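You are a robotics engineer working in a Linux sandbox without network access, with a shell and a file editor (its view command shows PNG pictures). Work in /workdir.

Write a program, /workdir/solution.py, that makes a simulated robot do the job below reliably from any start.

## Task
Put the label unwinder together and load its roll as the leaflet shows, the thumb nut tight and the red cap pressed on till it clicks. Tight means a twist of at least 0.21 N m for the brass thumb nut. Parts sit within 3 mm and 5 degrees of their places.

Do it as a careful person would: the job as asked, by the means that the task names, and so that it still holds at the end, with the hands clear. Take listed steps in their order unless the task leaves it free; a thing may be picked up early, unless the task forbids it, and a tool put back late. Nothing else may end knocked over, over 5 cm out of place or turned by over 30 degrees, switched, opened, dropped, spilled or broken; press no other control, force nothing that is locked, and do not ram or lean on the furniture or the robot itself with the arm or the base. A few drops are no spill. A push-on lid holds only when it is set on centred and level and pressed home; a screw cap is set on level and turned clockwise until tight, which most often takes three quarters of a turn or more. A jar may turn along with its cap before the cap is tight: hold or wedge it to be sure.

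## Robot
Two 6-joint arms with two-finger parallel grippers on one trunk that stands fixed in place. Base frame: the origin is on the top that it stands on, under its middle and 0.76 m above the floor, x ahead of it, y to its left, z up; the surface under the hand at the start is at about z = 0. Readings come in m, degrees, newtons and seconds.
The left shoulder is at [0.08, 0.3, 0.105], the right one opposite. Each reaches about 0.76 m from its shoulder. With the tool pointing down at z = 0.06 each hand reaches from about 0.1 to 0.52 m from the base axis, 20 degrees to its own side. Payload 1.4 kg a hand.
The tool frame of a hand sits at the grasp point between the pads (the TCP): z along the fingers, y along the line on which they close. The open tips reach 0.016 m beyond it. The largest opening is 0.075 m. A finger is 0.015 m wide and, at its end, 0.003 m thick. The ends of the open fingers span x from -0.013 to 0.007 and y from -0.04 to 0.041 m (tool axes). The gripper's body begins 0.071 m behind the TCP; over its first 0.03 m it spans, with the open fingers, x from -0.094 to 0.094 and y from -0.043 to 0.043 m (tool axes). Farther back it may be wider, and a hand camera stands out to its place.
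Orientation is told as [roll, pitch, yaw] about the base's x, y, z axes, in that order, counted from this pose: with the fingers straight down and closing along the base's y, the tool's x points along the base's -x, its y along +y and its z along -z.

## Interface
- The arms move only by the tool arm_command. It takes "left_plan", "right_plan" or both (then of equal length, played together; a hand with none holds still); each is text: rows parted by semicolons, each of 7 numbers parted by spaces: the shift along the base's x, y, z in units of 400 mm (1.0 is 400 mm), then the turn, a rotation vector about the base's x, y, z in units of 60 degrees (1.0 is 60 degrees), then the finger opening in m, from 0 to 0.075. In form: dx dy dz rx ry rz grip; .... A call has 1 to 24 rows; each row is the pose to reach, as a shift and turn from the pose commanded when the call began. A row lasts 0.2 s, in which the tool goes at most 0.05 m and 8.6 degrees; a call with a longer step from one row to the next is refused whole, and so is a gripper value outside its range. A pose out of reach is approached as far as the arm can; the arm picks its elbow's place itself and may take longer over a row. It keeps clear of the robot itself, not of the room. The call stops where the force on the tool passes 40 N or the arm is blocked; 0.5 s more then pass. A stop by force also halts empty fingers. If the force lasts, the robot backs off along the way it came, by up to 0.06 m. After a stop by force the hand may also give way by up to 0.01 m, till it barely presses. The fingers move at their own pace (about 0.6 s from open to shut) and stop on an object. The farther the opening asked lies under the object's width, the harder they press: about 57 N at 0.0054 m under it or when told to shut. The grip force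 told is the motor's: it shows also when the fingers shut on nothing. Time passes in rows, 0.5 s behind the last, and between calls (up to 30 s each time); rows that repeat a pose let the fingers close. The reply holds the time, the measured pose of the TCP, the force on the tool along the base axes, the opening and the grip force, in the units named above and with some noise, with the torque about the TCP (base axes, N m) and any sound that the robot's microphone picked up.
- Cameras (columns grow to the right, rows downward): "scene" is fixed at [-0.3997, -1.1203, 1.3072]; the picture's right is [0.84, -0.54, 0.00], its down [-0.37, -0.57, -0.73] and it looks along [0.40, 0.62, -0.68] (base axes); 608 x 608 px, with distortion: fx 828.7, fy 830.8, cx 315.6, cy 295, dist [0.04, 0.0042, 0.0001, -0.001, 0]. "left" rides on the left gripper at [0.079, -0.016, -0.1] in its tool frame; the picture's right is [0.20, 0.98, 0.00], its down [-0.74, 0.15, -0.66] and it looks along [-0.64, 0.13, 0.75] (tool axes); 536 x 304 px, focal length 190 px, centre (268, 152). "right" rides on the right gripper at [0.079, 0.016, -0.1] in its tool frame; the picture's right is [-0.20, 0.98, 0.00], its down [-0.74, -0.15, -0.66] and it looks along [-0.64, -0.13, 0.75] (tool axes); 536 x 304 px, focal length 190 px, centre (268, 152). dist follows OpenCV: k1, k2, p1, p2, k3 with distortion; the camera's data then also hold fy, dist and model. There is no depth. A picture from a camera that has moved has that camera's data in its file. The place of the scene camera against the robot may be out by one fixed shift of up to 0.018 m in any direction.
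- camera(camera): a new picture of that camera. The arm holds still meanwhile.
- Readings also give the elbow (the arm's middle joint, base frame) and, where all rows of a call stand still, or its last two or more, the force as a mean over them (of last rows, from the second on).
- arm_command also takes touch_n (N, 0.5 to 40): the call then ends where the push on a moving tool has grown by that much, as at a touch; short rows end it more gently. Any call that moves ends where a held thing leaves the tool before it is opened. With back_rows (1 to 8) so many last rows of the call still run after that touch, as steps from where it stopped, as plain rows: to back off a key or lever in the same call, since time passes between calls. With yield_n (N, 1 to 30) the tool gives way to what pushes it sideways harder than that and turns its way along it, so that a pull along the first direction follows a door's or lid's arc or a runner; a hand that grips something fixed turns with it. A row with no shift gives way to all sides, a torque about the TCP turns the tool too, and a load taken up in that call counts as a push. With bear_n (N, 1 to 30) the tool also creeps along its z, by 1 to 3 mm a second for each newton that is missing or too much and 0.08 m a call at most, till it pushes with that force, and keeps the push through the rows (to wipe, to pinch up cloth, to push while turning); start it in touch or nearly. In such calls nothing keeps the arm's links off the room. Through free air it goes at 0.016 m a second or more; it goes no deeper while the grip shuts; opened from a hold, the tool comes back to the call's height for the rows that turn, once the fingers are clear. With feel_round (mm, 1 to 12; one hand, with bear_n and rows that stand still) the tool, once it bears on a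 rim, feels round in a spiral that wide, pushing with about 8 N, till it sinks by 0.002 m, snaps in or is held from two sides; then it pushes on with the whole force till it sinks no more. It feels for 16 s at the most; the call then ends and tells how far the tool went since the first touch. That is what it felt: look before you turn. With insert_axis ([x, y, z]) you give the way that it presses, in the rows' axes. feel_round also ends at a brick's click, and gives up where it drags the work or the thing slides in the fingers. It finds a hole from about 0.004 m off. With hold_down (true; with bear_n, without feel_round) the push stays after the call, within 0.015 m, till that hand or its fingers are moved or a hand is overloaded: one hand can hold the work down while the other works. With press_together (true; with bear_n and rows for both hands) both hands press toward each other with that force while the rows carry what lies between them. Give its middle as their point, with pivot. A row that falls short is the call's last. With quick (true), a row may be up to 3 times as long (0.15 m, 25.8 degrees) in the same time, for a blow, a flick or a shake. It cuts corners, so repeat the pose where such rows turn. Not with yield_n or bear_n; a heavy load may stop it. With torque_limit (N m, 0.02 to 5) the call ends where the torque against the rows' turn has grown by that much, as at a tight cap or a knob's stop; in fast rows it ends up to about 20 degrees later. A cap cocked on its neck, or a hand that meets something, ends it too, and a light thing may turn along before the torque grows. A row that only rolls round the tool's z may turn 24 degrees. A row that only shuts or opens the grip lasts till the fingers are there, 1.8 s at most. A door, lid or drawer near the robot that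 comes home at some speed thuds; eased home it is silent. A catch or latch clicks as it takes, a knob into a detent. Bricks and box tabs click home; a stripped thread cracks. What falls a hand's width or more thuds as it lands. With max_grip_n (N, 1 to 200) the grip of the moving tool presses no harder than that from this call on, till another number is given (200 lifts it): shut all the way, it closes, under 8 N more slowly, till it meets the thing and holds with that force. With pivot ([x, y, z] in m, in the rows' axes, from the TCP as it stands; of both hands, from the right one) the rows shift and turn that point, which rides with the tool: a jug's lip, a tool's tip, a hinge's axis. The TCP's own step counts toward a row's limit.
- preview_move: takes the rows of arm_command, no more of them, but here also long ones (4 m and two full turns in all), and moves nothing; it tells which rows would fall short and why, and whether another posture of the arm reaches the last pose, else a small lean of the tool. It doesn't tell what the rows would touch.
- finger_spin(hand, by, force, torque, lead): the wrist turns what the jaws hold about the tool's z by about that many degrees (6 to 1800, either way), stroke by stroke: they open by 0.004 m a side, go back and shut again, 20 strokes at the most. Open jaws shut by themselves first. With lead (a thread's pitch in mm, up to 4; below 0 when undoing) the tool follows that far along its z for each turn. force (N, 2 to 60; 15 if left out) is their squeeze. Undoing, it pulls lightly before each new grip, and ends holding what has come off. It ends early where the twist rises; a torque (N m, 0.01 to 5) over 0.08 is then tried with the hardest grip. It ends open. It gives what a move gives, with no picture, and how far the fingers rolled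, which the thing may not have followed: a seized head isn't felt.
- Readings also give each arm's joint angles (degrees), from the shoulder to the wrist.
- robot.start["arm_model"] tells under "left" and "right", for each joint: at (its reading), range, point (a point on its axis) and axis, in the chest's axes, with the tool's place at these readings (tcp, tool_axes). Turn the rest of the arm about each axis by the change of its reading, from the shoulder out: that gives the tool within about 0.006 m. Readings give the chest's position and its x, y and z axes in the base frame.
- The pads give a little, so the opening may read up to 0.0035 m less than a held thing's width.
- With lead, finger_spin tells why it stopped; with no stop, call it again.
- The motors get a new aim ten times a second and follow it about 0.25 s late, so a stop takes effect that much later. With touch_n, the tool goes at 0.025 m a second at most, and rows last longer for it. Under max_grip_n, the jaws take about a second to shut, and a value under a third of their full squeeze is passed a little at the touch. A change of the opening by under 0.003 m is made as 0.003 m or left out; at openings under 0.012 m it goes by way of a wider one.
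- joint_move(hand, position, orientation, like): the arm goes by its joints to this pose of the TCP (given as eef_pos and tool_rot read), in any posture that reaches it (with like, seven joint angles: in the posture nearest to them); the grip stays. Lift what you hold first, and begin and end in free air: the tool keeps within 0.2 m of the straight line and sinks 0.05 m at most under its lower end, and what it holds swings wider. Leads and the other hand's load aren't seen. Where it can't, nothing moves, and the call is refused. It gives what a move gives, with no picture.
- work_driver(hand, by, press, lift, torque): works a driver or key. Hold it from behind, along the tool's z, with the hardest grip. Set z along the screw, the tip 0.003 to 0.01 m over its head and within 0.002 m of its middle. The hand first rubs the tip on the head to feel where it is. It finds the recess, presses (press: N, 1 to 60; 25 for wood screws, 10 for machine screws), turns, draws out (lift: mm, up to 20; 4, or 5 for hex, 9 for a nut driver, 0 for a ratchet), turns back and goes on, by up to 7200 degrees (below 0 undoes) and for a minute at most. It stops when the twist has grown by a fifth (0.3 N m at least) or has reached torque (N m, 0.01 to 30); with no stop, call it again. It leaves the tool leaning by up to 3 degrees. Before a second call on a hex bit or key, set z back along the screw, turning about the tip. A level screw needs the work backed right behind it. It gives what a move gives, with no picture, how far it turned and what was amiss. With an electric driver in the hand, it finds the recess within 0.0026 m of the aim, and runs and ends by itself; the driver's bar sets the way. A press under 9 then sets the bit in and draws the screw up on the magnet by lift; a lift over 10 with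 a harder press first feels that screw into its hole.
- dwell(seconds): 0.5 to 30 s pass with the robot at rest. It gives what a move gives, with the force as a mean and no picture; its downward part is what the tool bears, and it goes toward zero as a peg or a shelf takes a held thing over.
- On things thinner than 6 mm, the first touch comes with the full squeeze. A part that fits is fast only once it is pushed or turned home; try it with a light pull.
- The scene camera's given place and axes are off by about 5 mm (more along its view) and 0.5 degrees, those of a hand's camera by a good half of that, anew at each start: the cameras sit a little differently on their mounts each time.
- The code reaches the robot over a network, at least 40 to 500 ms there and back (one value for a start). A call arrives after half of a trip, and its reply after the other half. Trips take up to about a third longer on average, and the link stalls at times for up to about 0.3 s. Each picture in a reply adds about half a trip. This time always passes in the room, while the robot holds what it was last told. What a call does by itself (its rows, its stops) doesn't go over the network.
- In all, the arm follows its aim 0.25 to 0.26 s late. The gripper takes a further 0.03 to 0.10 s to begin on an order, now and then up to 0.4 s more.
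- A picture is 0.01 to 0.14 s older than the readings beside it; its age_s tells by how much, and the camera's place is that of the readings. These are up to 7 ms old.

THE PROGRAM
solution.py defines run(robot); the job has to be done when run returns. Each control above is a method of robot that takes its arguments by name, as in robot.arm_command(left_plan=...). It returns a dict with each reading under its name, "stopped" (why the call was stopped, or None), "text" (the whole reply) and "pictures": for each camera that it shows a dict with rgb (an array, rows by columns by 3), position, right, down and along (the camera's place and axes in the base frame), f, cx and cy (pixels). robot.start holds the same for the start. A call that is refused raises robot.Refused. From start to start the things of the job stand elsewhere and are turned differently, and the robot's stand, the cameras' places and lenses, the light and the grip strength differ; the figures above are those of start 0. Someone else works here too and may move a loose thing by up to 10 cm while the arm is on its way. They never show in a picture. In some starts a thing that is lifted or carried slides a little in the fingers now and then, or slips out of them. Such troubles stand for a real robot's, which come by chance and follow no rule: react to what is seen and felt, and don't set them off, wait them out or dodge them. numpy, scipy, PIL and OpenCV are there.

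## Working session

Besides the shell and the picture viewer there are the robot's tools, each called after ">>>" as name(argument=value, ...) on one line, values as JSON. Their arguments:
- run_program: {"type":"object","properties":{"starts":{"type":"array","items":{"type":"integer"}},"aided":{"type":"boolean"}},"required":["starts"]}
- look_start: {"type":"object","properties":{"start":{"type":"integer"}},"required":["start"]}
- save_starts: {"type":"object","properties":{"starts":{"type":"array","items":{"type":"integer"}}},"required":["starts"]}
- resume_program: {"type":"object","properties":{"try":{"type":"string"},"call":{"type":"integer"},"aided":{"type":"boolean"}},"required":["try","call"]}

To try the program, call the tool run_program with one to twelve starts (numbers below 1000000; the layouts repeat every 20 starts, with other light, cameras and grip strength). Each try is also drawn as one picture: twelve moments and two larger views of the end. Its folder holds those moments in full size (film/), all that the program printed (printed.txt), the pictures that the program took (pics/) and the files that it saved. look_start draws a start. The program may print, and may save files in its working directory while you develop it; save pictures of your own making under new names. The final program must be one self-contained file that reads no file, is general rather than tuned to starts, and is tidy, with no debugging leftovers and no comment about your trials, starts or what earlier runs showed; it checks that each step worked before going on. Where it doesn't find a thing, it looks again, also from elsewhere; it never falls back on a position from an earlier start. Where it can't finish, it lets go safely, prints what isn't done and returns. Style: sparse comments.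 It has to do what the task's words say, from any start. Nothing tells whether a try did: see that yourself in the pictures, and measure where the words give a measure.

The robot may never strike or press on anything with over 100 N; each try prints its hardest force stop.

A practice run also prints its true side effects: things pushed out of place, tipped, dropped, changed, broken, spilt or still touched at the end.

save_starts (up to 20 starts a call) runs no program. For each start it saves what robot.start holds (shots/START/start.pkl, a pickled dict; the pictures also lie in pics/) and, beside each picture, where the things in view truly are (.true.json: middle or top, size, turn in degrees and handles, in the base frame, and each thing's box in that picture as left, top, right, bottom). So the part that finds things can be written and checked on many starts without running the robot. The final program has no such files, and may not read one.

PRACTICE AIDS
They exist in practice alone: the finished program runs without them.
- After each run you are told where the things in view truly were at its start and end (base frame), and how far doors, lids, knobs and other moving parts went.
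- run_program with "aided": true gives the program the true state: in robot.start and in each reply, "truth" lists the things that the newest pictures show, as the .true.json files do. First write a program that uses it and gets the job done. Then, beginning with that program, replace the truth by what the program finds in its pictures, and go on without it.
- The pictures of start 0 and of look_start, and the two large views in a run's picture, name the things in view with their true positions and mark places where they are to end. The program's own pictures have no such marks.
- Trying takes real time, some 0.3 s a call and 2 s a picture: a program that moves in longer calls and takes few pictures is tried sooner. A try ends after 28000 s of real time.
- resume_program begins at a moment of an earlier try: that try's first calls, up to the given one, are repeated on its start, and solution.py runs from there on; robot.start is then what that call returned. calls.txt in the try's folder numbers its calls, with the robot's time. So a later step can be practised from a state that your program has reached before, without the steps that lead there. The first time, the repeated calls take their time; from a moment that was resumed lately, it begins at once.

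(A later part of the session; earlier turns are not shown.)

```bash
cd /workdir/dev; sed -n 1,340p f_run.py
```

```text
GRIP_POINT, FINGERTIP = np.array([-1, 0, 8]) * MM, 15 * MM
BODY_PROFILE = np.array([(-45, -220), (-45, -101), (-94, -101), (-94, -64), (65, -64), (104, -110), (45, -150),
                         (45, -220)])
BODY = np.array([[x, y, z] for start, end in zip(BODY_PROFILE, BODY_PROFILE[1:]) for y in np.linspace(-60, 60, 13)
                 for x, z in np.linspace(start, end, int(np.hypot(*(end - start)) / 10) + 2)]) * MM
FINGER_SKIN = np.array([[x, y, -back] for back in np.linspace(-12, 64, 13)
                        for x in np.linspace(np.interp(back, [-12, -1, 64], [-7, -15, -82]), 8, 11)
                        for y in np.linspace(0, np.interp(back, [-12, -1, 25, 66], [2, 3, 9, 25]), 3)]) * MM
LEANS = np.arange(0, 26, 5) * DEG
SWIVELS = np.array([0, 20, -20, 40, -40, 50, -50, 65, -65, 80, -80]) * DEG
CARRY_GRIP_N = 30
TIGHT_NM = 0.32


def clearance(points, things):
    """The least distance of the points from the things, counting all that is under them as taken."""
    least = np.inf
    for thing in things:
        local = apply(inverse(thing.pose()), points)
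        for axis, radius, _, high in thing.solids:
            sideways = np.linalg.norm(local[:, :2] - axis, axis=1) - radius
            least = min(least, np.maximum(sideways, local[:, 2] - high).min())
    return least


def gripping(point, yaw, lean):
    axes = tool_axes(yaw, lean)
    return frame(point - axes @ GRIP_POINT, axes)


def grasp_pose(part, spot, yaw, lean):
    """The tool's pose when it holds the part upright on the spot."""
    lowest = part.grip_bottom + 1.5 * MM + 8 * MM * np.cos(lean) + 6 * MM * np.sin(lean)
    return gripping(spot + max(lowest, part.height - 26 * MM) * UP, yaw, lean)


def turning_grasps(part, bearing, shares):
    """Shallow grasps of a fallen part, each with the lean that gives it a share of its next turn towards upright."""
    axis, least, ways = part.pose()[:3, 2], 11.5 * MM, []
    if abs(axis[2]) > 0.9:
        point = part.spot() + max(least, part.height - least) * UP
        ways = [(point, bearing + swivel, sense * np.pi / 2) for swivel in SWIVELS for sense in (1, -1)]
    else:
        for top in [top for top in (axis, -axis) if top[2] > -0.2] if part.reversible else [axis]:
            point = part.middle() + top * (max(least, part.height - least) - part.height / 2)
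            point[2] = max(point[2], part.spot()[2] + least)
            yaw, tilt = np.arctan2(top[1], top[0]), np.arccos(top[2])
            turn = min(tilt, np.pi / 2) if tilt < 105 * DEG else tilt - np.pi / 2
            ways += [(point, yaw, turn), (point, yaw + np.pi, -turn)]
    for share in shares:
        lows = np.arange(-34, 0, 4) * DEG if share else np.array([0, 10, -10, 20, -20, 30]) * DEG
        for askew, low, (point, yaw, turn) in product([0] if len(ways) > 4 else [0, 18, -18], lows, ways):
            first, second = (low, low + share * abs(turn))[::1 if turn > 0 else -1]
            yield gripping(point, yaw + askew * DEG, first), second


def placing(part, hold, spot, yaw, lean):
    """The tool's pose at which the part, so held, or else a fingertip comes down on the spot."""
    pose = part.resting(spot, tool_axes(yaw, lean) @ hold[:3, :3]) @ inverse(hold)
    return raised(pose, max(0.0, spot[2] + FINGERTIP - pose[2, 3]))


def wide(part):
    return min(part.width + 0.022, Hand.OPEN)


class Job:
    def __init__(self, robot):
        self.robot, self.belief = robot, Belief()
        self.right, self.left = (Hand(robot, self.belief, side) for side in ("right", "left"))
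        self.scene = Scene(self.belief)
        self.studied, self.attempt, self.tight = [], 0, False

    def other(self, hand):
        return self.left if hand is self.right else self.right

    def park(self, hand):
        if gap(hand.pose(), hand.rest)[0] > 0.03:
            hand.travel(hand.rest)

    def travel(self, hand, goal):
        self.park(self.other(hand))
        hand.travel(goal)

    def look(self, hand, *wanted):
        return self.scene.update(hand.shoot(), wanted)

    @staticmethod
    def expect(thing, seen, must_show=True):
        if thing.lost or (must_show and thing not in seen):
            thing.seen_by.clear()
            raise Setback(f"the {thing.name} is not where it was")

    # Finding things

    def viewpoints(self, hand, position):
        radius, bearing = hand.chain.polar(position)
        for back, aside in [(0.09, 0), (0.06, 0.04), (0.06, -0.04), (0.14, 0), (0.02, 0)]:
            near = np.clip(radius - back, 0.12, 0.36)
            pose = hand.vantage(near, bearing + aside / radius, swivel=-np.arctan2(aside, max(radius - near, 0) + 0.03))
            if gap(pose, hand.pose())[0] > 0.03:
                yield pose

    def search_poses(self, hand, thing):
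        """Round the thing's last place, then where it is usually kept, then all over."""
        if thing.anchor is not None:
            yield from self.viewpoints(hand, thing.position())
        bearings = (-60, -35, -10, 15, 45, 70) if hand is self.right else (0, -25, -50, -75)
        usual = -20 if thing is not self.scene.base else 45 if hand is self.right else -60
        for radius, lean in [(0.17, 6), (0.12, -4), (0.28, 8)]:
            for bearing in sorted(bearings, key=lambda bearing: abs(bearing - usual)):
                yield hand.vantage(radius, bearing * DEG, lean * DEG)

    def sight(self, hand, thing):
        """Sees the thing where it was seen before from another place, searching for it if need be."""
        search = self.search_poses(hand, thing)
        nearby = None if thing.lost else self.viewpoints(hand, thing.position())
        if not hand.held:
            hand.grip = Hand.OPEN
        for _ in range(40):
            pose = None if thing.lost else next(nearby, None)
            if pose is None:
                thing.lost, pose = True, next(search, None)
            if pose is None:
                break
            self.travel(hand, pose)
            if thing in self.look(hand, *(self.scene.missing_beside(thing) or [thing])):
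                if thing.confirmed(hand):
                    return True
                nearby = self.viewpoints(hand, thing.position())
        return False

    def locate(self, hand, thing):
        if not (self.sight(hand, thing) or self.sight(self.other(hand), thing)):
            thing.may_have_fallen = True
            raise Setback(f"the {thing.name} was not found")

    def study(self, hand, thing, height):
        """Looks at a thing from several sides, which calibrates the arm around it."""
        if (hand, thing) in self.studied:
            return
        for back, swivel, lean in [(0.01, 0, 12), (0, 50, 8), (0, -50, 8), (0.09, 0, 27), (0.03, 0, 5)]:
            radius, bearing = hand.chain.polar(thing.position())
            poses = (hand.polar_pose(max(radius - back - closer, 0.13), bearing, height, lean * DEG, swivel * DEG)
                     for closer in np.arange(0, 0.3, 0.02))
            pose = next(filter(hand.reaches, poses), None)
            if pose is not None:
                self.travel(hand, pose)
                if thing not in self.look(hand):
                    self.locate(hand, thing)
        self.studied.append((hand, thing))

    def in_work_area(self, place):
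        """Whether the place lies in the strip of the trays and the base; beyond it, unknown things stand."""
        marks = [part.home for part in self.scene.parts if part.home is not None]
        across = np.vstack(marks + [apply(self.scene.base.pose(), Base.corners)])[:, 1]
        return across.min() - 0.06 < place[1] < across.max() + 0.06

    def inspect(self, hand, part):
        """Looks closely from several sides at what may be a fallen part. Returns whether it is."""
        spot, middle, shots = part.spot(), part.middle(), []
        bearing, hand.grip, part.lost = hand.chain.polar(middle)[1], Hand.OPEN, True
        rises = (0.06, 0.09, 0.13) if self.in_work_area(spot) else (0.13,)
        for swivel, lean in [(-70, 0), (0, 25), (70, 0), (0, 0)]:
            poses = (frame(middle + rise * UP, tool_axes(bearing, (lean + more) * DEG) @ rot(UP * swivel * DEG))
                     for rise in rises for more in (0, 10, 20))
            pose = next((pose for pose in poses if self.room(hand, part, pose, Hand.OPEN) > 8 * MM and hand.reaches(pose)),
                        None)
            if pose is not None:
                self.travel(hand, pose)
                shots.append(hand.shoot())
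                self.scene.update(shots[-1])
        leaning = [rot(heading(angle) * min(20 * DEG, 8 * MM / part.radius)) for angle in np.arange(6) * np.pi / 3]
        return self.scene.examine(shots, part, [(spot, part.attitudes(2.5 * MM) + leaning)])

    def recover(self, part):
        """Searches for a part that may lie any way up, by what has changed. Returns whether it was found."""
        scene, last, dismissed, shots = self.scene, part.position(), [], []
        for hand in sorted((self.right, self.left), key=lambda hand: hand.chain.polar(last)[0]):
            hand.grip = Hand.OPEN
            part.lose(last)
            for earlier in sorted(hand.album, key=lambda shot: level_gap(shot.posture.read[:3, 3], last)):
                viewpoint = hand.errors.tool(earlier.posture, self.belief.mean)
                self.travel(hand, viewpoint)
                hand.go(viewpoint)
                shot = hand.shoot()
                scene.update(shot)
                shot.of_interest = changes(shot, earlier, part)
                shots.append(shot)
                guesses = [(part.spot(pose), [pose[:3, :3]]) for pose in scene.candidates(shot, part, fallen=True)
                           if all(level_gap(part.spot(pose), spot) > 0.015 for spot in dismissed)]
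                if scene.examine(shots, part, guesses):
                    dismissed.append(part.spot())
                    nearest = self.hands_for(part.spot())[0]
                    if self.inspect(nearest, part):
                        part.seen_by.add(nearest.side)
                        return True
        return False

    def fill_album(self, hand, tray):
        """Takes pictures from the tray to the middle of the top, to tell later where something has fallen."""
        radius, bearing = hand.chain.polar(np.mean([part.home for part in tray], axis=0))
        inwards = -np.sign(hand.chain.root[1])
        bearings = np.arange(bearing - 15 * DEG * inwards, 80 * DEG * inwards, 20 * DEG * inwards)
        for count, bearing in enumerate(bearings):
            self.travel(hand, hand.vantage(0.14 if count % 2 else max(0.25, radius - 0.04 * (count + 1)), bearing))
            hand.album.append(hand.shoot())
            self.scene.update(hand.album[-1])

    def survey(self, tray):
        """Finds the base and the parts in a tray, all of which a hand has to keep clear of."""
        scene, hand = self.scene, self.left if tray is self.scene.flanges else self.right
        if not scene.base.confirmed():
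            self.locate(self.right, scene.base)
        self.study(self.right, scene.base, 0.15)
        for part in tray:
            if part.home is None:
                if not part.confirmed():
                    self.locate(hand, part)
                part.home = part.position()
        if hand is self.left and not any(studier is hand for studier, _ in self.studied):
            self.study(hand, scene.blue, 0.11)
        if not hand.album:
            self.fill_album(hand, tray)

    # Planning

    def room(self, hand, part, pose, opening):
        """How far the hand at this pose keeps from the things, the top, the trays' rims and the leaflet's side."""
        scene, finger = self.scene, FINGER_SKIN + [0, opening / 2, 0]
        points, place = apply(pose, np.vstack([BODY, finger, finger * [1, -1, 1]])), apply(pose, GRIP_POINT)
        body, homes = points[:len(BODY)], np.array([other.home for other in scene.parts if other.home is not None])
        beside = [thing for thing in scene.known() if thing is not part and thing.parent is not hand
                  and (thing is scene.base or level_gap(thing.position(), place) > 5 * MM)]
        over_tray = level_gap(body[:, None], homes).min(axis=1) < 0.085
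        gaps = [clearance(points, beside), scene.base.gap_to_plate(points).min() + 5 * MM,
                (body[:, 2] - TRAY_RIM * over_tray).min()]
        if level_gap(place, homes).min() > 0.085:
            foot = max(LEAFLET_X, 0 if part.lost else place[0] + 0.02, *apply(scene.base.pose(), Base.corners)[:, 0])
            gaps.append((foot + LEAFLET_SLOPE * body[:, 2] - body[:, 0]).min())
        return min(gaps)

    def free(self, hand, part, pose):
        """Whether the hand can come down to this pose round the part."""
        path = [above(pose, rise) for rise in (0, 0.025, 0.06, leeway(pose))]
        return all(self.room(hand, part, step, wide(part)) > 3 * MM for step in path) and all(map(hand.reaches, path))

    def yaws(self, hand, part, spot, lean, rises=(0, 0.06)):
        """The yaws at which the hand can hold the part there and at these heights above, the roomiest first."""
        base, bearing, swivels, rated = self.scene.base, hand.chain.polar(spot)[1], list(SWIVELS), []
        if 0 < base.distance(spot) < part.radius + 0.02:
            along_plate = (np.arctan2(*base.pose()[1::-1, 0]) - bearing) % (np.pi / 2)
            swivels += [along_plate, along_plate - np.pi / 2]
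        for swivel in swivels:
            pose = grasp_pose(part, spot, bearing + swivel, lean)
            room = self.room(hand, part, pose, wide(part))
            if room > 3 * MM:
                rated.append((abs(swivel) * 0.003 - min(room, 0.012), bearing + swivel, pose))
        for _, yaw, pose in sorted(rated, key=lambda option: option[0]):
            if all(hand.reaches(raised(pose, rise)) for rise in rises):
                yield yaw

    def seat_yaws(self, hand, part, lean):
        seat = part.seat
        rises = (0, seat.peg[2] + 0.015 - seat.release)
        return self.yaws(hand, part, self.scene.base.at(seat.peg, seat.release), lean, rises)

    def choose(self, yaws, purpose):
        """The best of the yaws, or a clearly different one if that has been tried in vain."""
        distinct = []
        for yaw in yaws:
            if all(abs(yaw - other) > 27 * DEG for other in distinct):
                distinct.append(yaw)
        if not distinct:
            raise Setback(f"no hand pose {purpose}")
        return distinct[self.attempt // 2 % len(distinct)]

    @staticmethod
    def workable(leans, yaws):
        """The leans for which there are yaws, also if the part turns a little between the pads."""
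        return (lean for lean in leans if all(next(yaws(lean + more * DEG), None) is not None for more in (-2, 0, 2)))

    def leans_at(self, hand, part, spot, leans=LEANS):
        return self.workable(leans, lambda lean: self.yaws(hand, part, spot, lean))

    def seat_leans(self, part):
        return {hand: list(self.workable(leans, lambda lean: self.seat_yaws(hand, part, lean)))
                for hand, leans in ((self.right, LEANS), (self.left, LEANS[:-1]))}

    def hands_for(self, position):
        """The hands that can work there clear of the other one, the nearer first."""
        hands = [hand for hand in (self.right, self.left) if level_gap(self.other(hand).rest[:3, 3], position) > 0.19]
        return sorted(hands, key=lambda hand: hand.chain.polar(position)[0])

    def plan(self, part, spot, seat_leans):
        """The hand and the lean with which the part can be both picked up there and fitted, or None."""
        return next(((hand, lean) for hand in self.hands_for(spot)
                     for lean in self.leans_at(hand, part, spot, seat_leans[hand])), None)

    def free_spots(self, hand, part, middle=0.0):
        """Places on the bare top to either side of that y, the plainest first."""
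        scene = self.scene
        spots = np.array([[x, middle + y, 0] for x in np.arange(0.16, 0.33, 0.02) for y in np.arange(-0.12, 0.11, 0.02)])
        free = scene.base.distance(spots) > part.radius + 0.03
        for other in scene.parts:
            if other.home is not None:
                free &= level_gap(spots, other.home) > part.radius + 0.11
            if other is not part and other.parent is None and not other.lost:
                free &= level_gap(spots, other.position()) > part.radius + other.radius + 0.03
        spots = spots[free]
        if not len(spots):
            return []
        self.travel(hand, next(self.viewpoints(hand, spots.mean(axis=0))))
        cost = busyness(hand.shoot(), spots, part.radius + 0.015) + 0.3 * level_gap(spots, spots.mean(axis=0))
        debug('spots', len(spots), spots[cost.argmin()], float(cost.min()))
        return list(spots[np.argsort(cost)])

    # Handling

    def upright_grasp(self, hand, part, lean):
        yaw = self.choose(self.yaws(hand, part, part.foot(), lean), f"to take the {part.name}")
        return grasp_pose(part, part.foot(), yaw, lean)

    def grasp(self, hand, part, pose):
        on_part, hand.grip = inverse(part.pose()) @ pose, wide(part)
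        self.travel(hand, above(pose, leeway(pose)))
        for rise in (0.025, 0.016):
            self.expect(part, self.look(hand), must_show=rise > 0.02 and part.parent is None and part.upright())
            hand.go(above(part.pose() @ on_part, rise), step=0.01)
        pose = part.pose() @ on_part
        depth = 2 * part.middle()[2] - part.spot()[2] - pose[2, 3] + FINGERTIP
        if hand.sink(hand.pose()[2, 3] - pose[2, 3] - 2 * MM):
            hand.go(pose)
        elif hand.pose()[2, 3] - pose[2, 3] < 0.3 * depth:
            hand.rise(1.5 * MM)
        else:
            raise Setback(f"the fingers did not get down round the {part.name}")
        self.look(hand)
```

```bash
cd /workdir/dev; sed -n 341,680p f_run.py
```

```text
        debug('grasp', hand, part, part.pose() @ on_part)
        part.may_have_fallen = True
        hand.set_grip(0, max_grip_n=CARRY_GRIP_N)
        if abs(hand.opening + 1 * MM - part.width) > 3 * MM:
            raise Setback(f"the fingers did not close on the {part.name}")
        local = inverse(hand.pose()) @ part.pose()
        upright = unit(local[:3, 2] * [1, 0, 1])
        axes = np.c_[np.cross([0, 1, 0], upright), [0, 1, 0], upright]
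        part.put(frame(local[:3, 3] * [1, 0, 1], axes), np.array([1.5, 0.5, 1.5]) * MM, 0.6 * DEG, parent=hand)
        hand.held = part
        self.scene.track_held(hand.shoot(), part)
        debug('held', hand, part)

    def pick(self, hand, part, pose):
        part.taken_from = part.spot()
        self.grasp(hand, part, pose)
        if hand.follow([above(hand.pose(), rise) for rise in (0.025, leeway(pose))], 0.013):
            raise Setback(f"the {part.name} could not be lifted")
        self.scene.track_held(hand.shoot(), part)
        debug('held', hand, part)

    def holding(self, hand, position, yaw):
        """The tool's pose that has the held part upright at the position."""
        return frame(position, rot(UP * yaw)) @ inverse(hand.held.local(self.belief.mean))

    def let_go(self, hand):
        part, hand.held = hand.held, None
        hand.set_grip(wide(part))

    def back_off(self, hand):
        """Lets go of what is not carried and goes straight up, clear of spindle and post."""
        if not hand.held and hand.grip == 0:
            hand.set_grip(hand.opening + 0.02)
        missing = hand.height() - hand.pose()[2, 3]
        if missing > 5 * MM:
            hand.follow([above(hand.pose(), missing)], 0.02)

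    def set_down(self, hand, spot, yaw, lean):
        def goal():
            return placing(part, part.local(self.belief.mean), spot, yaw, lean)

        part = hand.held
        self.travel(hand, above(goal(), leeway(goal())))
        self.scene.track_held(hand.shoot(), part)
        hand.go(above(goal(), 0.022), step=0.013)
        hand.sink(0.024)
        if hand.pose()[2, 3] > goal()[2, 3] + 0.015:
            raise Setback(f"the {part.name} could not be set down")
        spot = part.spot() * [1, 1, 0] + spot[2] * UP
        self.let_go(hand)
        part.put(frame(spot), np.array([4, 4, 2]) * MM)
        hand.rise(0.02)
        self.back_off(hand)

    def stand(self, hand, spot):
        part, lean = hand.held, hand.carrying_lean()
        aslant = abs(lean - hand.lean()) > 8 * DEG
        self.set_down(hand, spot, self.choose(self.yaws(hand, part, spot, lean), f"to set the {part.name} down"), lean)
        part.may_have_fallen = aslant

    def relay(self, part, seat_leans):
        """Sets the part down where a hand that can fit it is able to take it."""
        hand = self.hands_for(part.spot())[0]
        leans = list(self.leans_at(hand, part, part.foot()))
        for middle in (0.0, -0.22) if leans and any(seat_leans.values()) else ():
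            for spot in self.free_spots(hand, part, middle):
                lean = next(self.leans_at(hand, part, spot, leans), None) if hand in self.hands_for(spot) else None
                plan = lean is not None and self.plan(part, spot, seat_leans)
                if plan:
                    self.pick(hand, part, self.upright_grasp(hand, part, lean))
                    self.stand(hand, spot)
                    return self.locate(plan[0], part)
        raise Setback(f"no hand can bring the {part.name} to its place")

    def bays(self, hand, part):
        """Free spots, each with a yaw at which the hand has room to lean far either way."""
        for middle in ((self.scene.base.position()[1] + hand.chain.root[1]) / 2, hand.chain.root[1], 0.0):
            for spot, swivel in product(self.free_spots(hand, part, middle), (60, -60, 75, -75, 45, -45)):
                radius, bearing = hand.chain.polar(spot)
                poses = (gripping(spot + 0.012 * UP, bearing + swivel * DEG, lean * DEG) for lean in (-30, 48))
                if radius > 0.185 and all(self.free(hand, part, pose) for pose in poses):
                    yield spot, bearing + swivel * DEG

    def turn_over(self, part, shares):
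        """Turns a fallen part a quarter towards upright, or else lays it where there is room for that."""
        for hand in self.hands_for(part.spot()):
            bays = None
            for pose, lean in turning_grasps(part, hand.chain.polar(part.spot())[1], shares):
                if not self.free(hand, part, pose):
                    continue
                hold = inverse(pose) @ part.pose()
                bays = list(islice(self.bays(hand, part), 6)) if bays is None else bays
                for spot, yaw in bays:
                    if self.free(hand, part, placing(part, hold, spot, yaw, lean)):
                        debug('turn', hand.side, np.arctan2(-pose[2, 0], -pose[2, 2]) / DEG, lean / DEG, spot, (yaw - hand.chain.polar(spot)[1]) / DEG)
                        self.pick(hand, part, part.pose() @ inverse(hold))
                        return self.set_down(hand, spot, yaw, lean)
        raise Setback(f"the {part.name} cannot be turned upright")

    def fetch(self, part):
        scene = self.scene
        self.survey(scene.flanges if part in scene.flanges else scene.small_parts)
        for count in range(6):
            if not (part.may_have_fallen and self.recover(part)):
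                self.locate(self.hands_for(part.position())[0], part)
            hand = self.hands_for(part.spot())[0]
            if part.upright() and next(self.leans_at(hand, part, part.foot()), None) is not None:
                break
            only_move = part.upright() or (count == 0 and self.attempt % 3 == 2)
            self.turn_over(part, (0,) if only_move else (1, 0.91, 0.84, 0))
        else:
            raise Setback(f"the {part.name} does not stay upright")
        part.may_have_fallen, seat_leans = False, self.seat_leans(part)
        if not self.plan(part, part.foot(), seat_leans):
            self.relay(part, seat_leans)
        plan = self.plan(part, part.foot(), seat_leans)
        debug('plan', part.name, plan and (plan[0].side, round(plan[1] / DEG)))
        if not plan:
            raise Setback(f"no hand can bring the {part.name} to its place")
        hand, lean = plan
        self.study(hand, scene.base, 0.15)
        for thing in (scene.base, part):
            if not thing.confirmed(hand):
                self.locate(hand, thing)
        self.pick(hand, part, self.upright_grasp(hand, part, lean))

    # Fitting

    def aim(self, hand):
        """Brings the held part just over the rim that it has to pass."""
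        scene, part = self.scene, hand.held
        base, seat = scene.base, part.seat
        if not base.confirmed(hand):
            self.locate(hand, base)
        yaws = list(self.seat_yaws(hand, part, hand.lean()))
        if not yaws:
            self.put_aside(hand)
        yaw = self.choose(yaws, f"to fit the {part.name}")
        self.travel(hand, self.holding(hand, base.at(seat.peg, seat.peg[2] + 0.025), yaw))
        for count, height in enumerate([seat.peg[2] + 0.012, seat.rim + 0.007] + [seat.rim + 0.004] * 4):
            shot = hand.shoot()
            self.expect(base, scene.update(shot), must_show=count == 0)
            scene.track_held(shot, part)
            debug('aim', hand, part, base.at(seat.peg, seat.rim))
            if count > 1 and level_gap(part.position(), base.at(seat.peg, 0)) < 0.7 * MM:
                break
            hand.follow([self.holding(hand, base.at(seat.peg, height), yaw)], step=0.01)

    def lower(self, hand):
        """Slides the held part down its peg, feeling for the way where it sticks."""
        part = hand.held
        base, seat = self.scene.base, part.seat
        for spiral in (4, 6):
            if not hand.sink(part.position()[2] - seat.release):
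                if part.position()[2] > seat.release + 3 * MM:
                    hand.press(5, 2, feel_round=spiral)
                hand.press(1, 12)
            self.scene.track_held(hand.shoot(), part)
            debug('low', hand, part, base.at(seat.peg, seat.release))
            if level_gap(part.position(), base.at(seat.peg, 0)) > 4.5 * MM:
                break
            if part.position()[2] < seat.release + 3 * MM:
                return
        raise Setback(f"the {part.name} did not go on")

    def press_cap(self, hand):
        hand.set_grip(0, max_grip_n=48)
        for force in (10, 16, 22, 27, 30):
            if not self.clicked():
                hand.press(force, 12)
        hand.press(1, 20)

    def clicked(self):
        return any(sound in hand.sounds for hand in (self.right, self.left) for sound in ("snap", "click"))

    def height_of(self, hand, part):
        """How high the part sits on its peg, as seen from here or from elsewhere. None if it is not on it."""
        scene = self.scene
        poses = self.viewpoints(hand, scene.base.at(part.seat.peg, 0))
        while True:
            shot = hand.shoot()
            height = scene.height_on_peg(shot, part) if scene.base in scene.update(shot, [scene.base]) else None
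            pose = next(poses, None) if height is None else None
            if pose is None:
                break
            self.back_off(hand)
            self.travel(hand, pose)
        if height is None:
            part.lose(scene.base.at(part.seat.peg, 0))
        return height

    def fit_held(self, hand):
        part = hand.held
        self.lower(hand)
        if part is self.scene.cap:
            self.press_cap(hand)
        height = part.position()[2]
        self.let_go(hand)
        self.scene.mount(part, height)
        self.back_off(hand)

    def nut_poses(self, hand):
        """The hand's pose on the nut as a function of its swivel, and how far it can swivel either way."""
        nut, base = self.scene.nut, self.scene.base
        bearing = hand.chain.polar(base.at(SPINDLE, 0))[1]
        for span in np.array([90, 70, 50, 30]) * DEG:
            for lean in LEANS[:4]:
                def pose(swivel, rise=0.0):
                    return grasp_pose(nut, base.at(SPINDLE, nut.seat.rest + rise), bearing + swivel, lean)

                if all(hand.reaches(pose(swivel)) for swivel in (-span, 0, span)) and hand.reaches(pose(0, 0.02)):
                    debug('nut', span / DEG, lean / DEG)
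                    return pose, span
        raise Setback("the thumb nut cannot be turned from here")

    def screw_down(self, hand):
        """Turns the nut on stroke by stroke, since the wrist's range is small."""
        nut, (pose, span) = self.scene.nut, self.nut_poses(hand)
        idle_twists = []

        def swing(end, rise=0.0, **options):
            start = rotvec(hand.pose()[:3, :3] @ pose(0)[:3, :3].T)[2]
            shares = np.linspace(0, 1, int(abs(end - start) / (7.6 * DEG)) + 2)[1:]
            return hand.follow([pose(start + share * (end - start), share * rise) for share in shares], **options)

        def take_hold(swivel, force):
            hand.set_grip(nut.width + 0.014)
            swing(swivel)
            self.expect(self.scene.base, self.look(hand), must_show=False)
            hand.go(pose(swivel), 1 * MM)
            hand.set_grip(0, max_grip_n=force)
            if abs(hand.opening + 1 * MM - nut.width) > 3 * MM:
                raise Setback("the fingers did not close on the thumb nut")

        hand.grip = wide(nut)
        self.travel(hand, pose(0, 0.04))
        self.expect(self.scene.base, self.look(hand))
        hand.go(pose(0), step=0.01)
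        for _ in range(int(8 * np.pi / span)):
            take_hold(span, 25)
            if not swing(-span, -1.5 * MM, torque_limit=0.15):
                idle_twists.append(hand.twist())
                continue
            take_hold(span / 2, 200)
            friction = np.clip(np.median(idle_twists or [0.08]), 0.04, 0.2)
            debug('idle', np.array(idle_twists))
            if self.tighten(hand, TIGHT_NM + friction):
                self.back_off(hand)
                return
        raise Setback("the thumb nut did not come tight")

    def tighten(self, hand, reading):
        for _ in range(20):
            hand.follow([about(self.scene.base.at(SPINDLE, 0), -2.5 * DEG * UP) @ hand.pose()])
            if hand.twist() > reading:
                return True
        return False

    def install(self, part):
        """Takes the part from wherever it is now one go further to its place, and checks it there."""
        scene = self.scene
        if part.lost and part.taken_from is not None and level_gap(part.position(), scene.base.at(part.seat.peg, 0)) < 0.03:
            self.locate(self.right, scene.base)
            self.height_of(self.right, part)
        if part.parent is None:
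            self.fetch(part)
        if part.parent is scene.base:
            hand = self.right
            self.locate(hand, scene.base)
        else:
            hand = part.parent
            self.right.sounds = self.left.sounds = ""
            self.aim(hand)
            self.fit_held(hand)
        for _ in range(3):
            height = self.height_of(hand, part)
            if height is None:
                raise Setback(f"the {part.name} does not show on its peg")
            debug('height', part.name, height * 1e3)
            seated = height < part.seat.rest + 4 * MM
            if seated and (self.tight if part is scene.nut else part is not scene.cap or self.clicked()):
                return scene.settle(part)
            if part is scene.nut and height < part.seat.release + 3 * MM:
                self.screw_down(hand)
                self.tight = True
            else:
                lean = next(self.leans_at(hand, part, part.foot()), LEANS[1])
                self.grasp(hand, part, self.upright_grasp(hand, part, lean))
                self.fit_held(hand)
        raise Setback(f"the {part.name} does not sit in its place")

    def put_aside(self, hand):
        """Sets the held part down where it was taken from, or else on the bare top."""
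        def first_reached(spots):
            return next((spot for spot in spots if list(self.yaws(hand, part, spot, hand.carrying_lean()))), None)

        part = hand.held
        spot = first_reached([part.taken_from])
        spot = first_reached(self.free_spots(hand, part)) if spot is None else spot
        self.stand(hand, part.home if spot is None else spot)

    def attempt_to(self, action, *arguments):
        """Runs the action. After a setback it backs the hands off and returns False."""
        try:
            action(*arguments)
            return True
        except (Setback, self.robot.Refused) as trouble:
            print(f"Setback: {trouble}.")
        for hand in (self.right, self.left) * 2:
            with suppress(Setback, self.robot.Refused):
                self.back_off(hand)
        return False

    def run(self):
        for hand in (self.right, self.left):
            self.attempt_to(self.park, hand)
        to_do = list(self.scene.parts)
        while to_do and self.attempt < 12:
            if self.attempt_to(self.install, to_do[0]):
                checkpoint(self, to_do[0].name.split()[-2])
                to_do, self.attempt = to_do[1:], 0
            else:
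                self.attempt += 1
        self.attempt = 0
        for hand in (self.right, self.left):
            for _ in range(3):
                if hand.held:
                    self.attempt_to(self.put_aside, hand)
            self.attempt_to(self.park, hand)
        print("Not done: " + ", ".join(part.name for part in to_do) + "." if to_do else "The unwinder is assembled.")


def run(robot):
    Job(robot).run()
```

```bash
cd /workdir/dev; cat /tmp/mkstate.py; cat t32.py | head -60; cat rec.sh seg.sh pic.py
```

```text
# replays 025 runs with their build and saves the job with the shots of a recover call
import sys, os, pickle, cv2, glob
run,first,last=sys.argv[1],int(sys.argv[2]),int(sys.argv[3])
log=pickle.load(open(f'/workdir/runs/{run}/log.pkl','rb'))
pics=sorted((f for f in glob.glob(f'/workdir/runs/{run}/pics/*.png') if not os.path.basename(f).startswith('000')),key=lambda f:int(os.path.basename(f).split('_')[0]))
os.makedirs('/tmp/rp'+run,exist_ok=True); os.chdir('/tmp/rp'+run); folder=run
class Done(BaseException): pass
class Fake:
    start=log[0][2]; n=0; p=0
    class Refused(Exception): pass
    def __getattr__(s,name):
        def call(**k):
            s.n+=1
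            if s.n>first or log[s.n][0]!=name: print('stop at',s.n,name); raise Done
            o=log[s.n][2]
            if name=='camera':
                o['pictures'][k['camera']]['rgb']=cv2.imread(pics[s.p])[:,:,::-1]; s.p+=1
            return o
        return call
exec(open('/tmp/sol026.py').read())
DEV['draw']=False
jobs=[]; init=Job.__init__
def i2(s,r): init(s,r); jobs.append(s)
Job.__init__=i2
try: experiment(Logged(Fake()))
except Done: pass
builtins.print(DEV['n'])
pickle.dump((DEV['n'],flatten(jobs[0])),open(f'/workdir/runs/{folder}/state_{first}.pkl','wb'))
# usage: t32.py run state part last; runs the fallen search on the logged pictures
import sys, os, pickle, cv2, glob
folder, cp, name, last = sys.argv[1:5]
log=pickle.load(open(f'/workdir/runs/{folder}/log.pkl','rb'))
pics=sorted((f for f in glob.glob(f'/workdir/runs/{folder}/pics/*.png') if not os.path.basename(f).startswith('000')),key=lambda f:int(os.path.basename(f).split('_')[0]))
os.makedirs('/tmp/rp',exist_ok=True); os.chdir('/tmp/rp')
exec(open('/workdir/solution.py').read())
DEV['draw']=False
def print(*a):
    if a[1] in('examine','way') or (a[1]=='cand' and len(sys.argv)>5): builtins.print(*a)
job=restore(None, f'/workdir/runs/{folder}/state_{cp}.pkl'); sc=job.scene; part=getattr(sc,name); shots=[]
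p=sum(1 for e in log[1:DEV['n']+1] if e[0]=='camera')
for n in range(DEV['n']+1,int(last)+1):
    DEV['n']=n; kind,k,o=log[n]
    for t in o.get('truth') or []: DEV['T'][t['name']] = t
    if kind=='arm_command': (job.left if 'left_plan' in k else job.right).note(o)
    elif kind=='camera':
        h=getattr(job,k['camera']); pic=o['pictures'][h.side]; pic['rgb']=cv2.imread(pics[p])[:,:,::-1]; p+=1
        shots.append(Shot(pic,h)); sc.update(shots[-1]); t0=time.time()
        guesses=[(part.spot(pose),[pose[:3,:3]]) for pose in sc.candidates(shots[-1],part,fallen=True)]; t1=time.time()
        sc.examine(shots,part,guesses); part.lost=True; builtins.print('   time %.0f %.0f'%(t1-t0,time.time()-t1))
#!/bin/bash
for d in /workdir/runs/$1*; do echo "== $(basename $d)"; grep -E "Setback|examine [a-z ]* [12]\.| turn |Not done|Traceback|Error|limit at" $d/debug.txt | sed -E 's/ +/ /g; s/arm_command.*STOP//' | cut -c1-${2:-150} | uniq -c | sed -E 's/^ *1 //'; done
#!/bin/bash
# usage: seg.sh run from to [pattern]
awk -v a=$2 -v b=$3 '/^#/{n=substr($1,2)+0} n>=a&&n<=b' /workdir/runs/$1/debug.txt | grep -vE " cand | way " | grep -E "${4:-.}" | sed -E 's/ +/ /g; s/\[ /[/g; s/arm_command //; s/STOP None \[\]//' | cut -c1-170
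# usage: pic.py run call [call...] -> /tmp/pic.png
import sys, pickle, glob, os, cv2, numpy as np
run=sys.argv[1]; log=pickle.load(open(f'/workdir/runs/{run}/log.pkl','rb'))
pics=sorted(f for f in glob.glob(f'/workdir/runs/{run}/pics/*.png') if not os.path.basename(f).startswith('000'))
pics.sort(key=lambda f:int(os.path.basename(f).split('_')[0]))
cams=[i for i,e in enumerate(log) if e[0]=='camera']; ims=[]
for c in map(int,sys.argv[2:]):
    k=int(np.searchsorted(cams,c)); im=cv2.imread(pics[k]); im=(255*(im/255)**.65).astype(np.uint8)
    s=2 if len(sys.argv)<=4 else 1.2
    im=cv2.resize(im,None,fx=s,fy=s,interpolation=cv2.INTER_CUBIC); cv2.putText(im,str(cams[k]),(5,20),0,.7,(0,255,255),2); ims.append(im)
if len(ims)>2:
    if len(ims)%2: ims.append(ims[0]*0)
    ims=[np.hstack(ims[i:i+2]) for i in range(0,len(ims),2)]
cv2.imwrite('/tmp/pic.png',np.vstack(ims))
```

```bash
cd /workdir/dev; grep -n -E "Setback|examine|cand|turn|way" ../runs/027_start18/debug.txt | cut -c1-170 | head -70
```

```text
11:#18 cand label roll 0.3 [ 0.512 -0.104  0.004] [0. 0. 1.]
12:#18 cand label roll 0.29 [ 0.272 -0.76   0.004] [0. 0. 1.]
13:#18 cand label roll 0.27 [ 0.304 -0.761  0.004] [0. 0. 1.]
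14:#18 cand guide roller 0.26 [ 0.29  -0.282  0.014] [0. 0. 1.]
15:#18 cand guide roller 0.24 [ 0.595 -0.086  0.004] [0. 0. 1.]
16:#18 cand guide roller 0.24 [ 0.579 -0.316  0.004] [0. 0. 1.]
17:#18 cand brake collar 0.33 [ 0.589 -0.08   0.004] [0. 0. 1.]
18:#18 cand brake collar 0.31 [ 0.515 -0.51   0.004] [0. 0. 1.]
19:#18 cand brake collar 0.26 [ 0.333 -0.574  0.004] [0. 0. 1.]
20:#18 cand thumb nut 0.3 [ 0.33  -0.569  0.004] [0. 0. 1.]
21:#18 cand thumb nut 0.3 [ 0.581 -0.084  0.004] [0. 0. 1.]
22:#18 cand thumb nut 0.26 [ 0.508 -0.506  0.004] [0. 0. 1.]
23:#18 cand red cap 0.5 [ 0.343 -0.585  0.004] [0. 0. 1.]
24:#18 cand red cap 0.34 [ 0.337 -0.576  0.004] [0. 0. 1.]
25:#18 cand red cap 0.33 [ 0.587 -0.086  0.004] [0. 0. 1.]
28:#20 cand label roll 0.78 [ 0.473 -0.538  0.004] [0. 0. 1.]
29:#20 cand label roll 0.4 [ 0.35  -0.501  0.004] [0. 0. 1.]
30:#20 cand label roll 0.3 [ 0.592 -0.29   0.004] [0. 0. 1.]
32:#20 cand guide roller 0.5 [ 0.473 -0.627  0.004] [0. 0. 1.]
33:#20 cand guide roller 0.31 [ 0.329 -0.483  0.004] [0. 0. 1.]
34:#20 cand guide roller 0.29 [ 0.343 -0.492  0.004] [0. 0. 1.]
36:#20 cand brake collar 0.75 [ 0.385 -0.525  0.004] [0. 0. 1.]
37:#20 cand brake collar 0.67 [ 0.529 -0.576  0.004] [0. 0. 1.]
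38:#20 cand brake collar 0.33 [ 0.388 -0.597  0.004] [0. 0. 1.]
40:#20 cand thumb nut 0.63 [ 0.522 -0.572  0.004] [0. 0. 1.]
41:#20 cand thumb nut 0.62 [ 0.381 -0.521  0.004] [0. 0. 1.]
42:#20 cand thumb nut 0.61 [ 0.403 -0.609  0.004] [0. 0. 1.]
83:Setback: TEST DROP guide roller.
88:#63 cand guide roller 0.27 [ 0.497 -0.64   0.014] [-0.541  0.782  0.309]
89:#63 cand guide roller 0.26 [ 0.525 -0.611  0.015] [-0.244 -0.97   0.   ]
90:#63 cand guide roller 0.25 [ 0.446 -0.783  0.014] [-0.674  0.671  0.309]
91:#63 cand guide roller 0.22 [ 0.481 -0.583  0.014] [-0.712 -0.63   0.309]
92:#63 cand guide roller 0.21 [ 0.503 -0.6    0.015] [-0.242 -0.97   0.   ]
93:#63 cand guide roller 0.21 [ 0.519 -0.601  0.014] [-0.356 -0.882  0.309]
94:#63 cand guide roller 0.2 [ 0.498 -0.655  0.014] [-0.507  0.805  0.309]
95:#63 cand guide roller 0.2 [ 0.468 -0.63   0.014] [-0.949  0.06   0.309]
96:#63 examine guide roller 0.00 [ 433.3 -603.1   25. ] [0. 0. 1.] true ([0.435, -0.645, 0.014], 90)
100:#66 cand guide roller 0.38 [ 0.428 -0.638  0.014] [0.499 0.81  0.309]
101:#66 cand guide roller 0.35 [ 0.414 -0.644  0.014] [0.134 0.942 0.309]
102:#66 cand guide roller 0.35 [ 0.411 -0.604  0.014] [ 0.946 -0.097  0.309]
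103:#66 cand guide roller 0.31 [ 0.439 -0.619  0.014] [-0.82   0.481  0.309]
104:#66 cand guide roller 0.3 [ 0.384 -0.632  0.014] [0.205 0.929 0.309]
105:#66 cand guide roller 0.3 [ 0.405 -0.62   0.014] [0.951 0.023 0.309]
106:#66 cand guide roller 0.29 [ 0.392 -0.642  0.014] [0.051 0.95  0.309]
107:#66 cand guide roller 0.27 [ 0.427 -0.614  0.014] [-0.62  -0.721  0.309]
108:#66 examine guide roller 0.00 [ 433.3 -603.1   25. ] [0. 0. 1.] true ([0.435, -0.645, 0.014], 90)
110:#69 examine guide roller 0.00 [ 433.3 -603.1   25. ] [0. 0. 1.] true ([0.435, -0.645, 0.014], 90)
112:#72 cand guide roller 0.11 [ 0.406 -0.196  0.004] [0. 0. 1.]
113:#72 cand guide roller 0.11 [ 0.412 -0.338  0.004] [0. 0. 1.]
114:#72 cand guide roller 0.11 [ 0.425 -0.34   0.004] [0. 0. 1.]
115:#72 cand guide roller 0.1 [ 0.405 -0.207  0.004] [0. 0. 1.]
116:#72 cand guide roller 0.07 [ 0.384 -0.305  0.014] [-0.786  0.535  0.309]
117:#72 cand guide roller 0.05 [ 0.394 -0.201  0.004] [0. 0. 1.]
118:#72 cand guide roller 0.04 [ 0.367 -0.293  0.024] [-0.919  0.247  0.309]
119:#72 cand guide roller 0.04 [ 0.378 -0.3    0.025] [-0.999 -0.043  0.   ]
120:#72 examine guide roller 0.00 [ 433.3 -603.1   25. ] [0. 0. 1.] true ([0.435, -0.645, 0.014], 90)
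122:#75 cand guide roller 0.12 [0.224 0.07  0.015] [0.999 0.038 0.   ]
123:#75 cand guide roller 0.1 [0.31  0.107 0.014] [-0.462 -0.831  0.309]
124:#75 cand guide roller 0.09 [0.245 0.062 0.014] [0.536 0.786 0.309]
125:#75 cand guide roller 0.07 [0.265 0.071 0.014] [-0.864 -0.398  0.309]
126:#75 cand guide roller 0.06 [0.258 0.069 0.014] [-0.471 -0.826  0.309]
127:#75 cand guide roller 0.05 [0.241 0.08  0.014] [ 0.84  -0.447  0.309]
128:#75 cand guide roller 0.05 [0.267 0.071 0.014] [0.88  0.361 0.309]
129:#75 cand guide roller 0.04 [0.278 0.069 0.014] [0.337 0.89  0.309]
130:#75 examine guide roller 0.00 [ 433.3 -603.1   25. ] [0. 0. 1.] true ([0.435, -0.645, 0.014], 90)
132:#78 cand guide roller 0.14 [ 0.389 -0.384  0.014] [-0.849 -0.428  0.309]
133:#78 cand guide roller 0.13 [ 0.387 -0.316  0.014] [-0.925  0.222  0.309]
134:#78 cand guide roller 0.13 [ 0.368 -0.427  0.014] [-0.331  0.892  0.309]
135:#78 cand guide roller 0.12 [ 0.374 -0.313  0.024] [-0.925  0.222  0.309]
136:#78 cand guide roller 0.11 [ 0.404 -0.283  0.004] [0. 0. 1.]
```

```bash
cd /workdir/dev; python3 pic.py 027_start18 63 66; ./rec.sh 027_start18; ./rec.sh 027_start24; grep -n "TEST DROP" -B2 -A3 ../runs/027_start24/debug.txt | cut -c1-150
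```

```text
== 027_start18
Setback: TEST DROP guide roller.
      2 Setback: the guide roller was not found.
== 027_start24
Setback: TEST DROP guide roller.
      2 Setback: the guide roller was not found.
82-#59 held guide roller [ 2.3 -0.9 29.5] dx [ 0.4 -0.9 -0.6] [-0.   1.1 -0. ] op 0.0211 28.1 F [-2.7  2.2 -1.3]
83-#62 arm_command {} t 92.5 F [-0.7, 0.4, -1.0] M [-0.02, 0.01, -0.01] op 0.0746 0.1 STOP None ['heard: thud']
84:Setback: TEST DROP guide roller.
85-#65 track base OK sup 1.00 sh 0.30 su 2.0 re 3.8 [ 322.4 -199.9    0. ] true [0.299, -0.199, 0.053] 0
86-#65 track brake collar OK sup 0.98 sh 1.00 su 3.9 re 2.5 [ 253.2 -521.1    5.3] true [0.232, -0.518, 0.01] 0
87-#65 track label roll OK sup 0.98 sh 0.48 su 1.0 re 2.5 [ 337.1 -551.5    7.1] true [0.317, -0.549, 0.025] 0
```

View /tmp/pic.png

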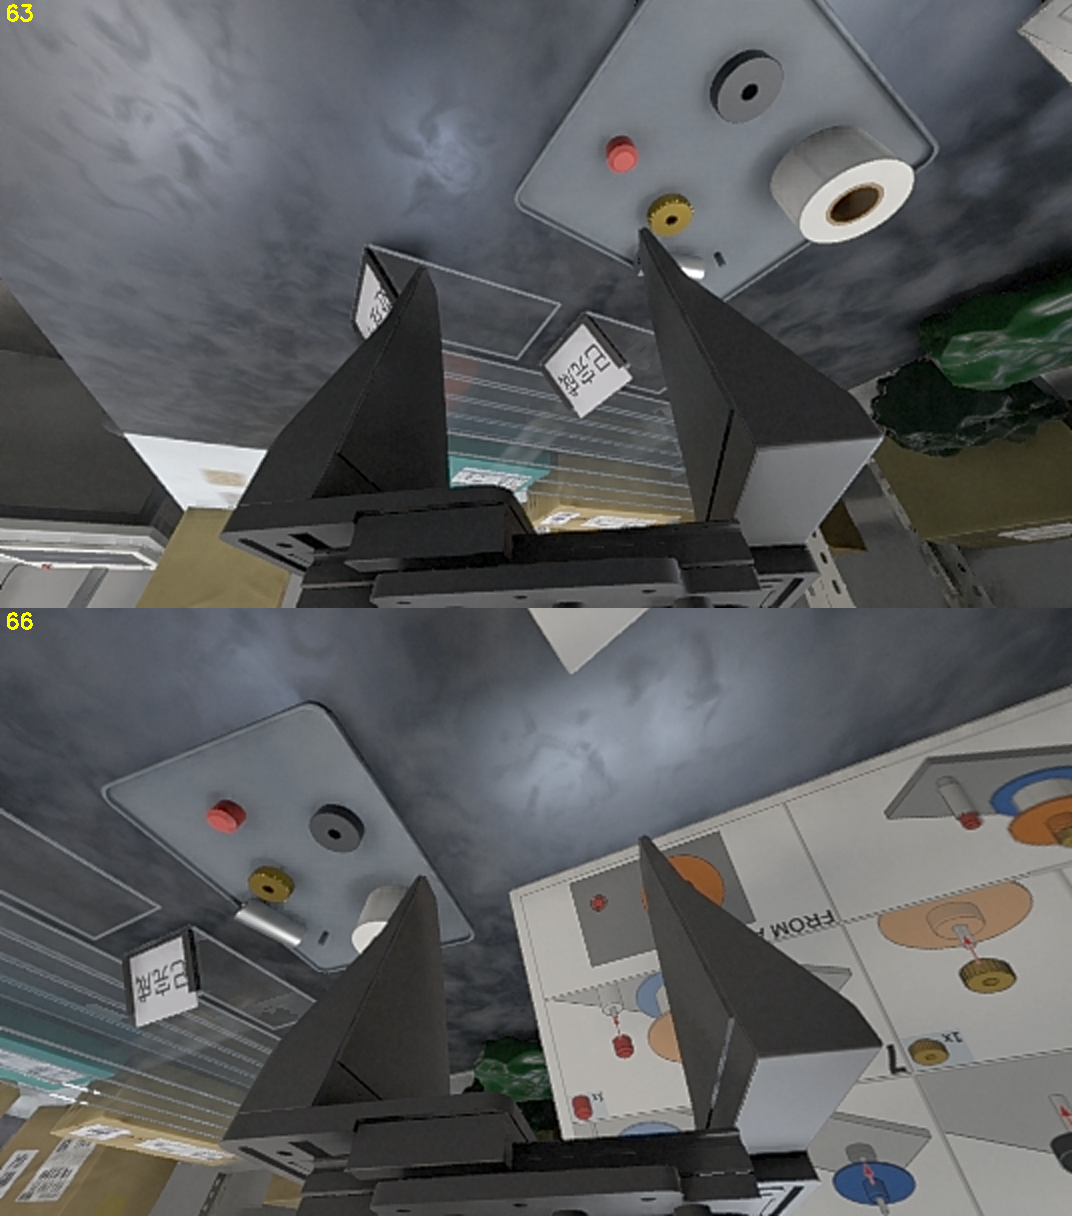

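```bash
cd /workdir/dev; python3 pic.py 027_start24 65 68 71 74;  grep -E "^#(65|68|71|74) (cand|way|examine)" ../runs/027_start24/debug.txt | cut -c1-150 | awk '$2!="cand" || $5>0.24'
```

```text
#65 cand guide roller 0.48 [ 0.371 -0.534  0.014] [ 0.567 -0.764  0.309]
#65 cand guide roller 0.41 [ 0.383 -0.545  0.015] [ 0.599 -0.801  0.   ]
#65 cand guide roller 0.36 [ 0.396 -0.56   0.014] [-0.649  0.695  0.309]
#65 cand guide roller 0.33 [ 0.4   -0.537  0.015] [ 0.356 -0.935  0.   ]
#65 cand guide roller 0.32 [ 0.405 -0.613  0.014] [-0.164  0.937  0.309]
#65 cand guide roller 0.31 [ 0.383 -0.57   0.015] [-0.745  0.668  0.   ]
#65 cand guide roller 0.3 [ 0.424 -0.598  0.014] [-0.638  0.706  0.309]
#65 cand guide roller 0.29 [ 0.396 -0.5    0.015] [-0.772 -0.636  0.   ]
#65 examine guide roller 0.00 [ 284.5 -379.3   25. ] [0. 0. 1.] true ([0.364, -0.549, 0.018], 82)
```

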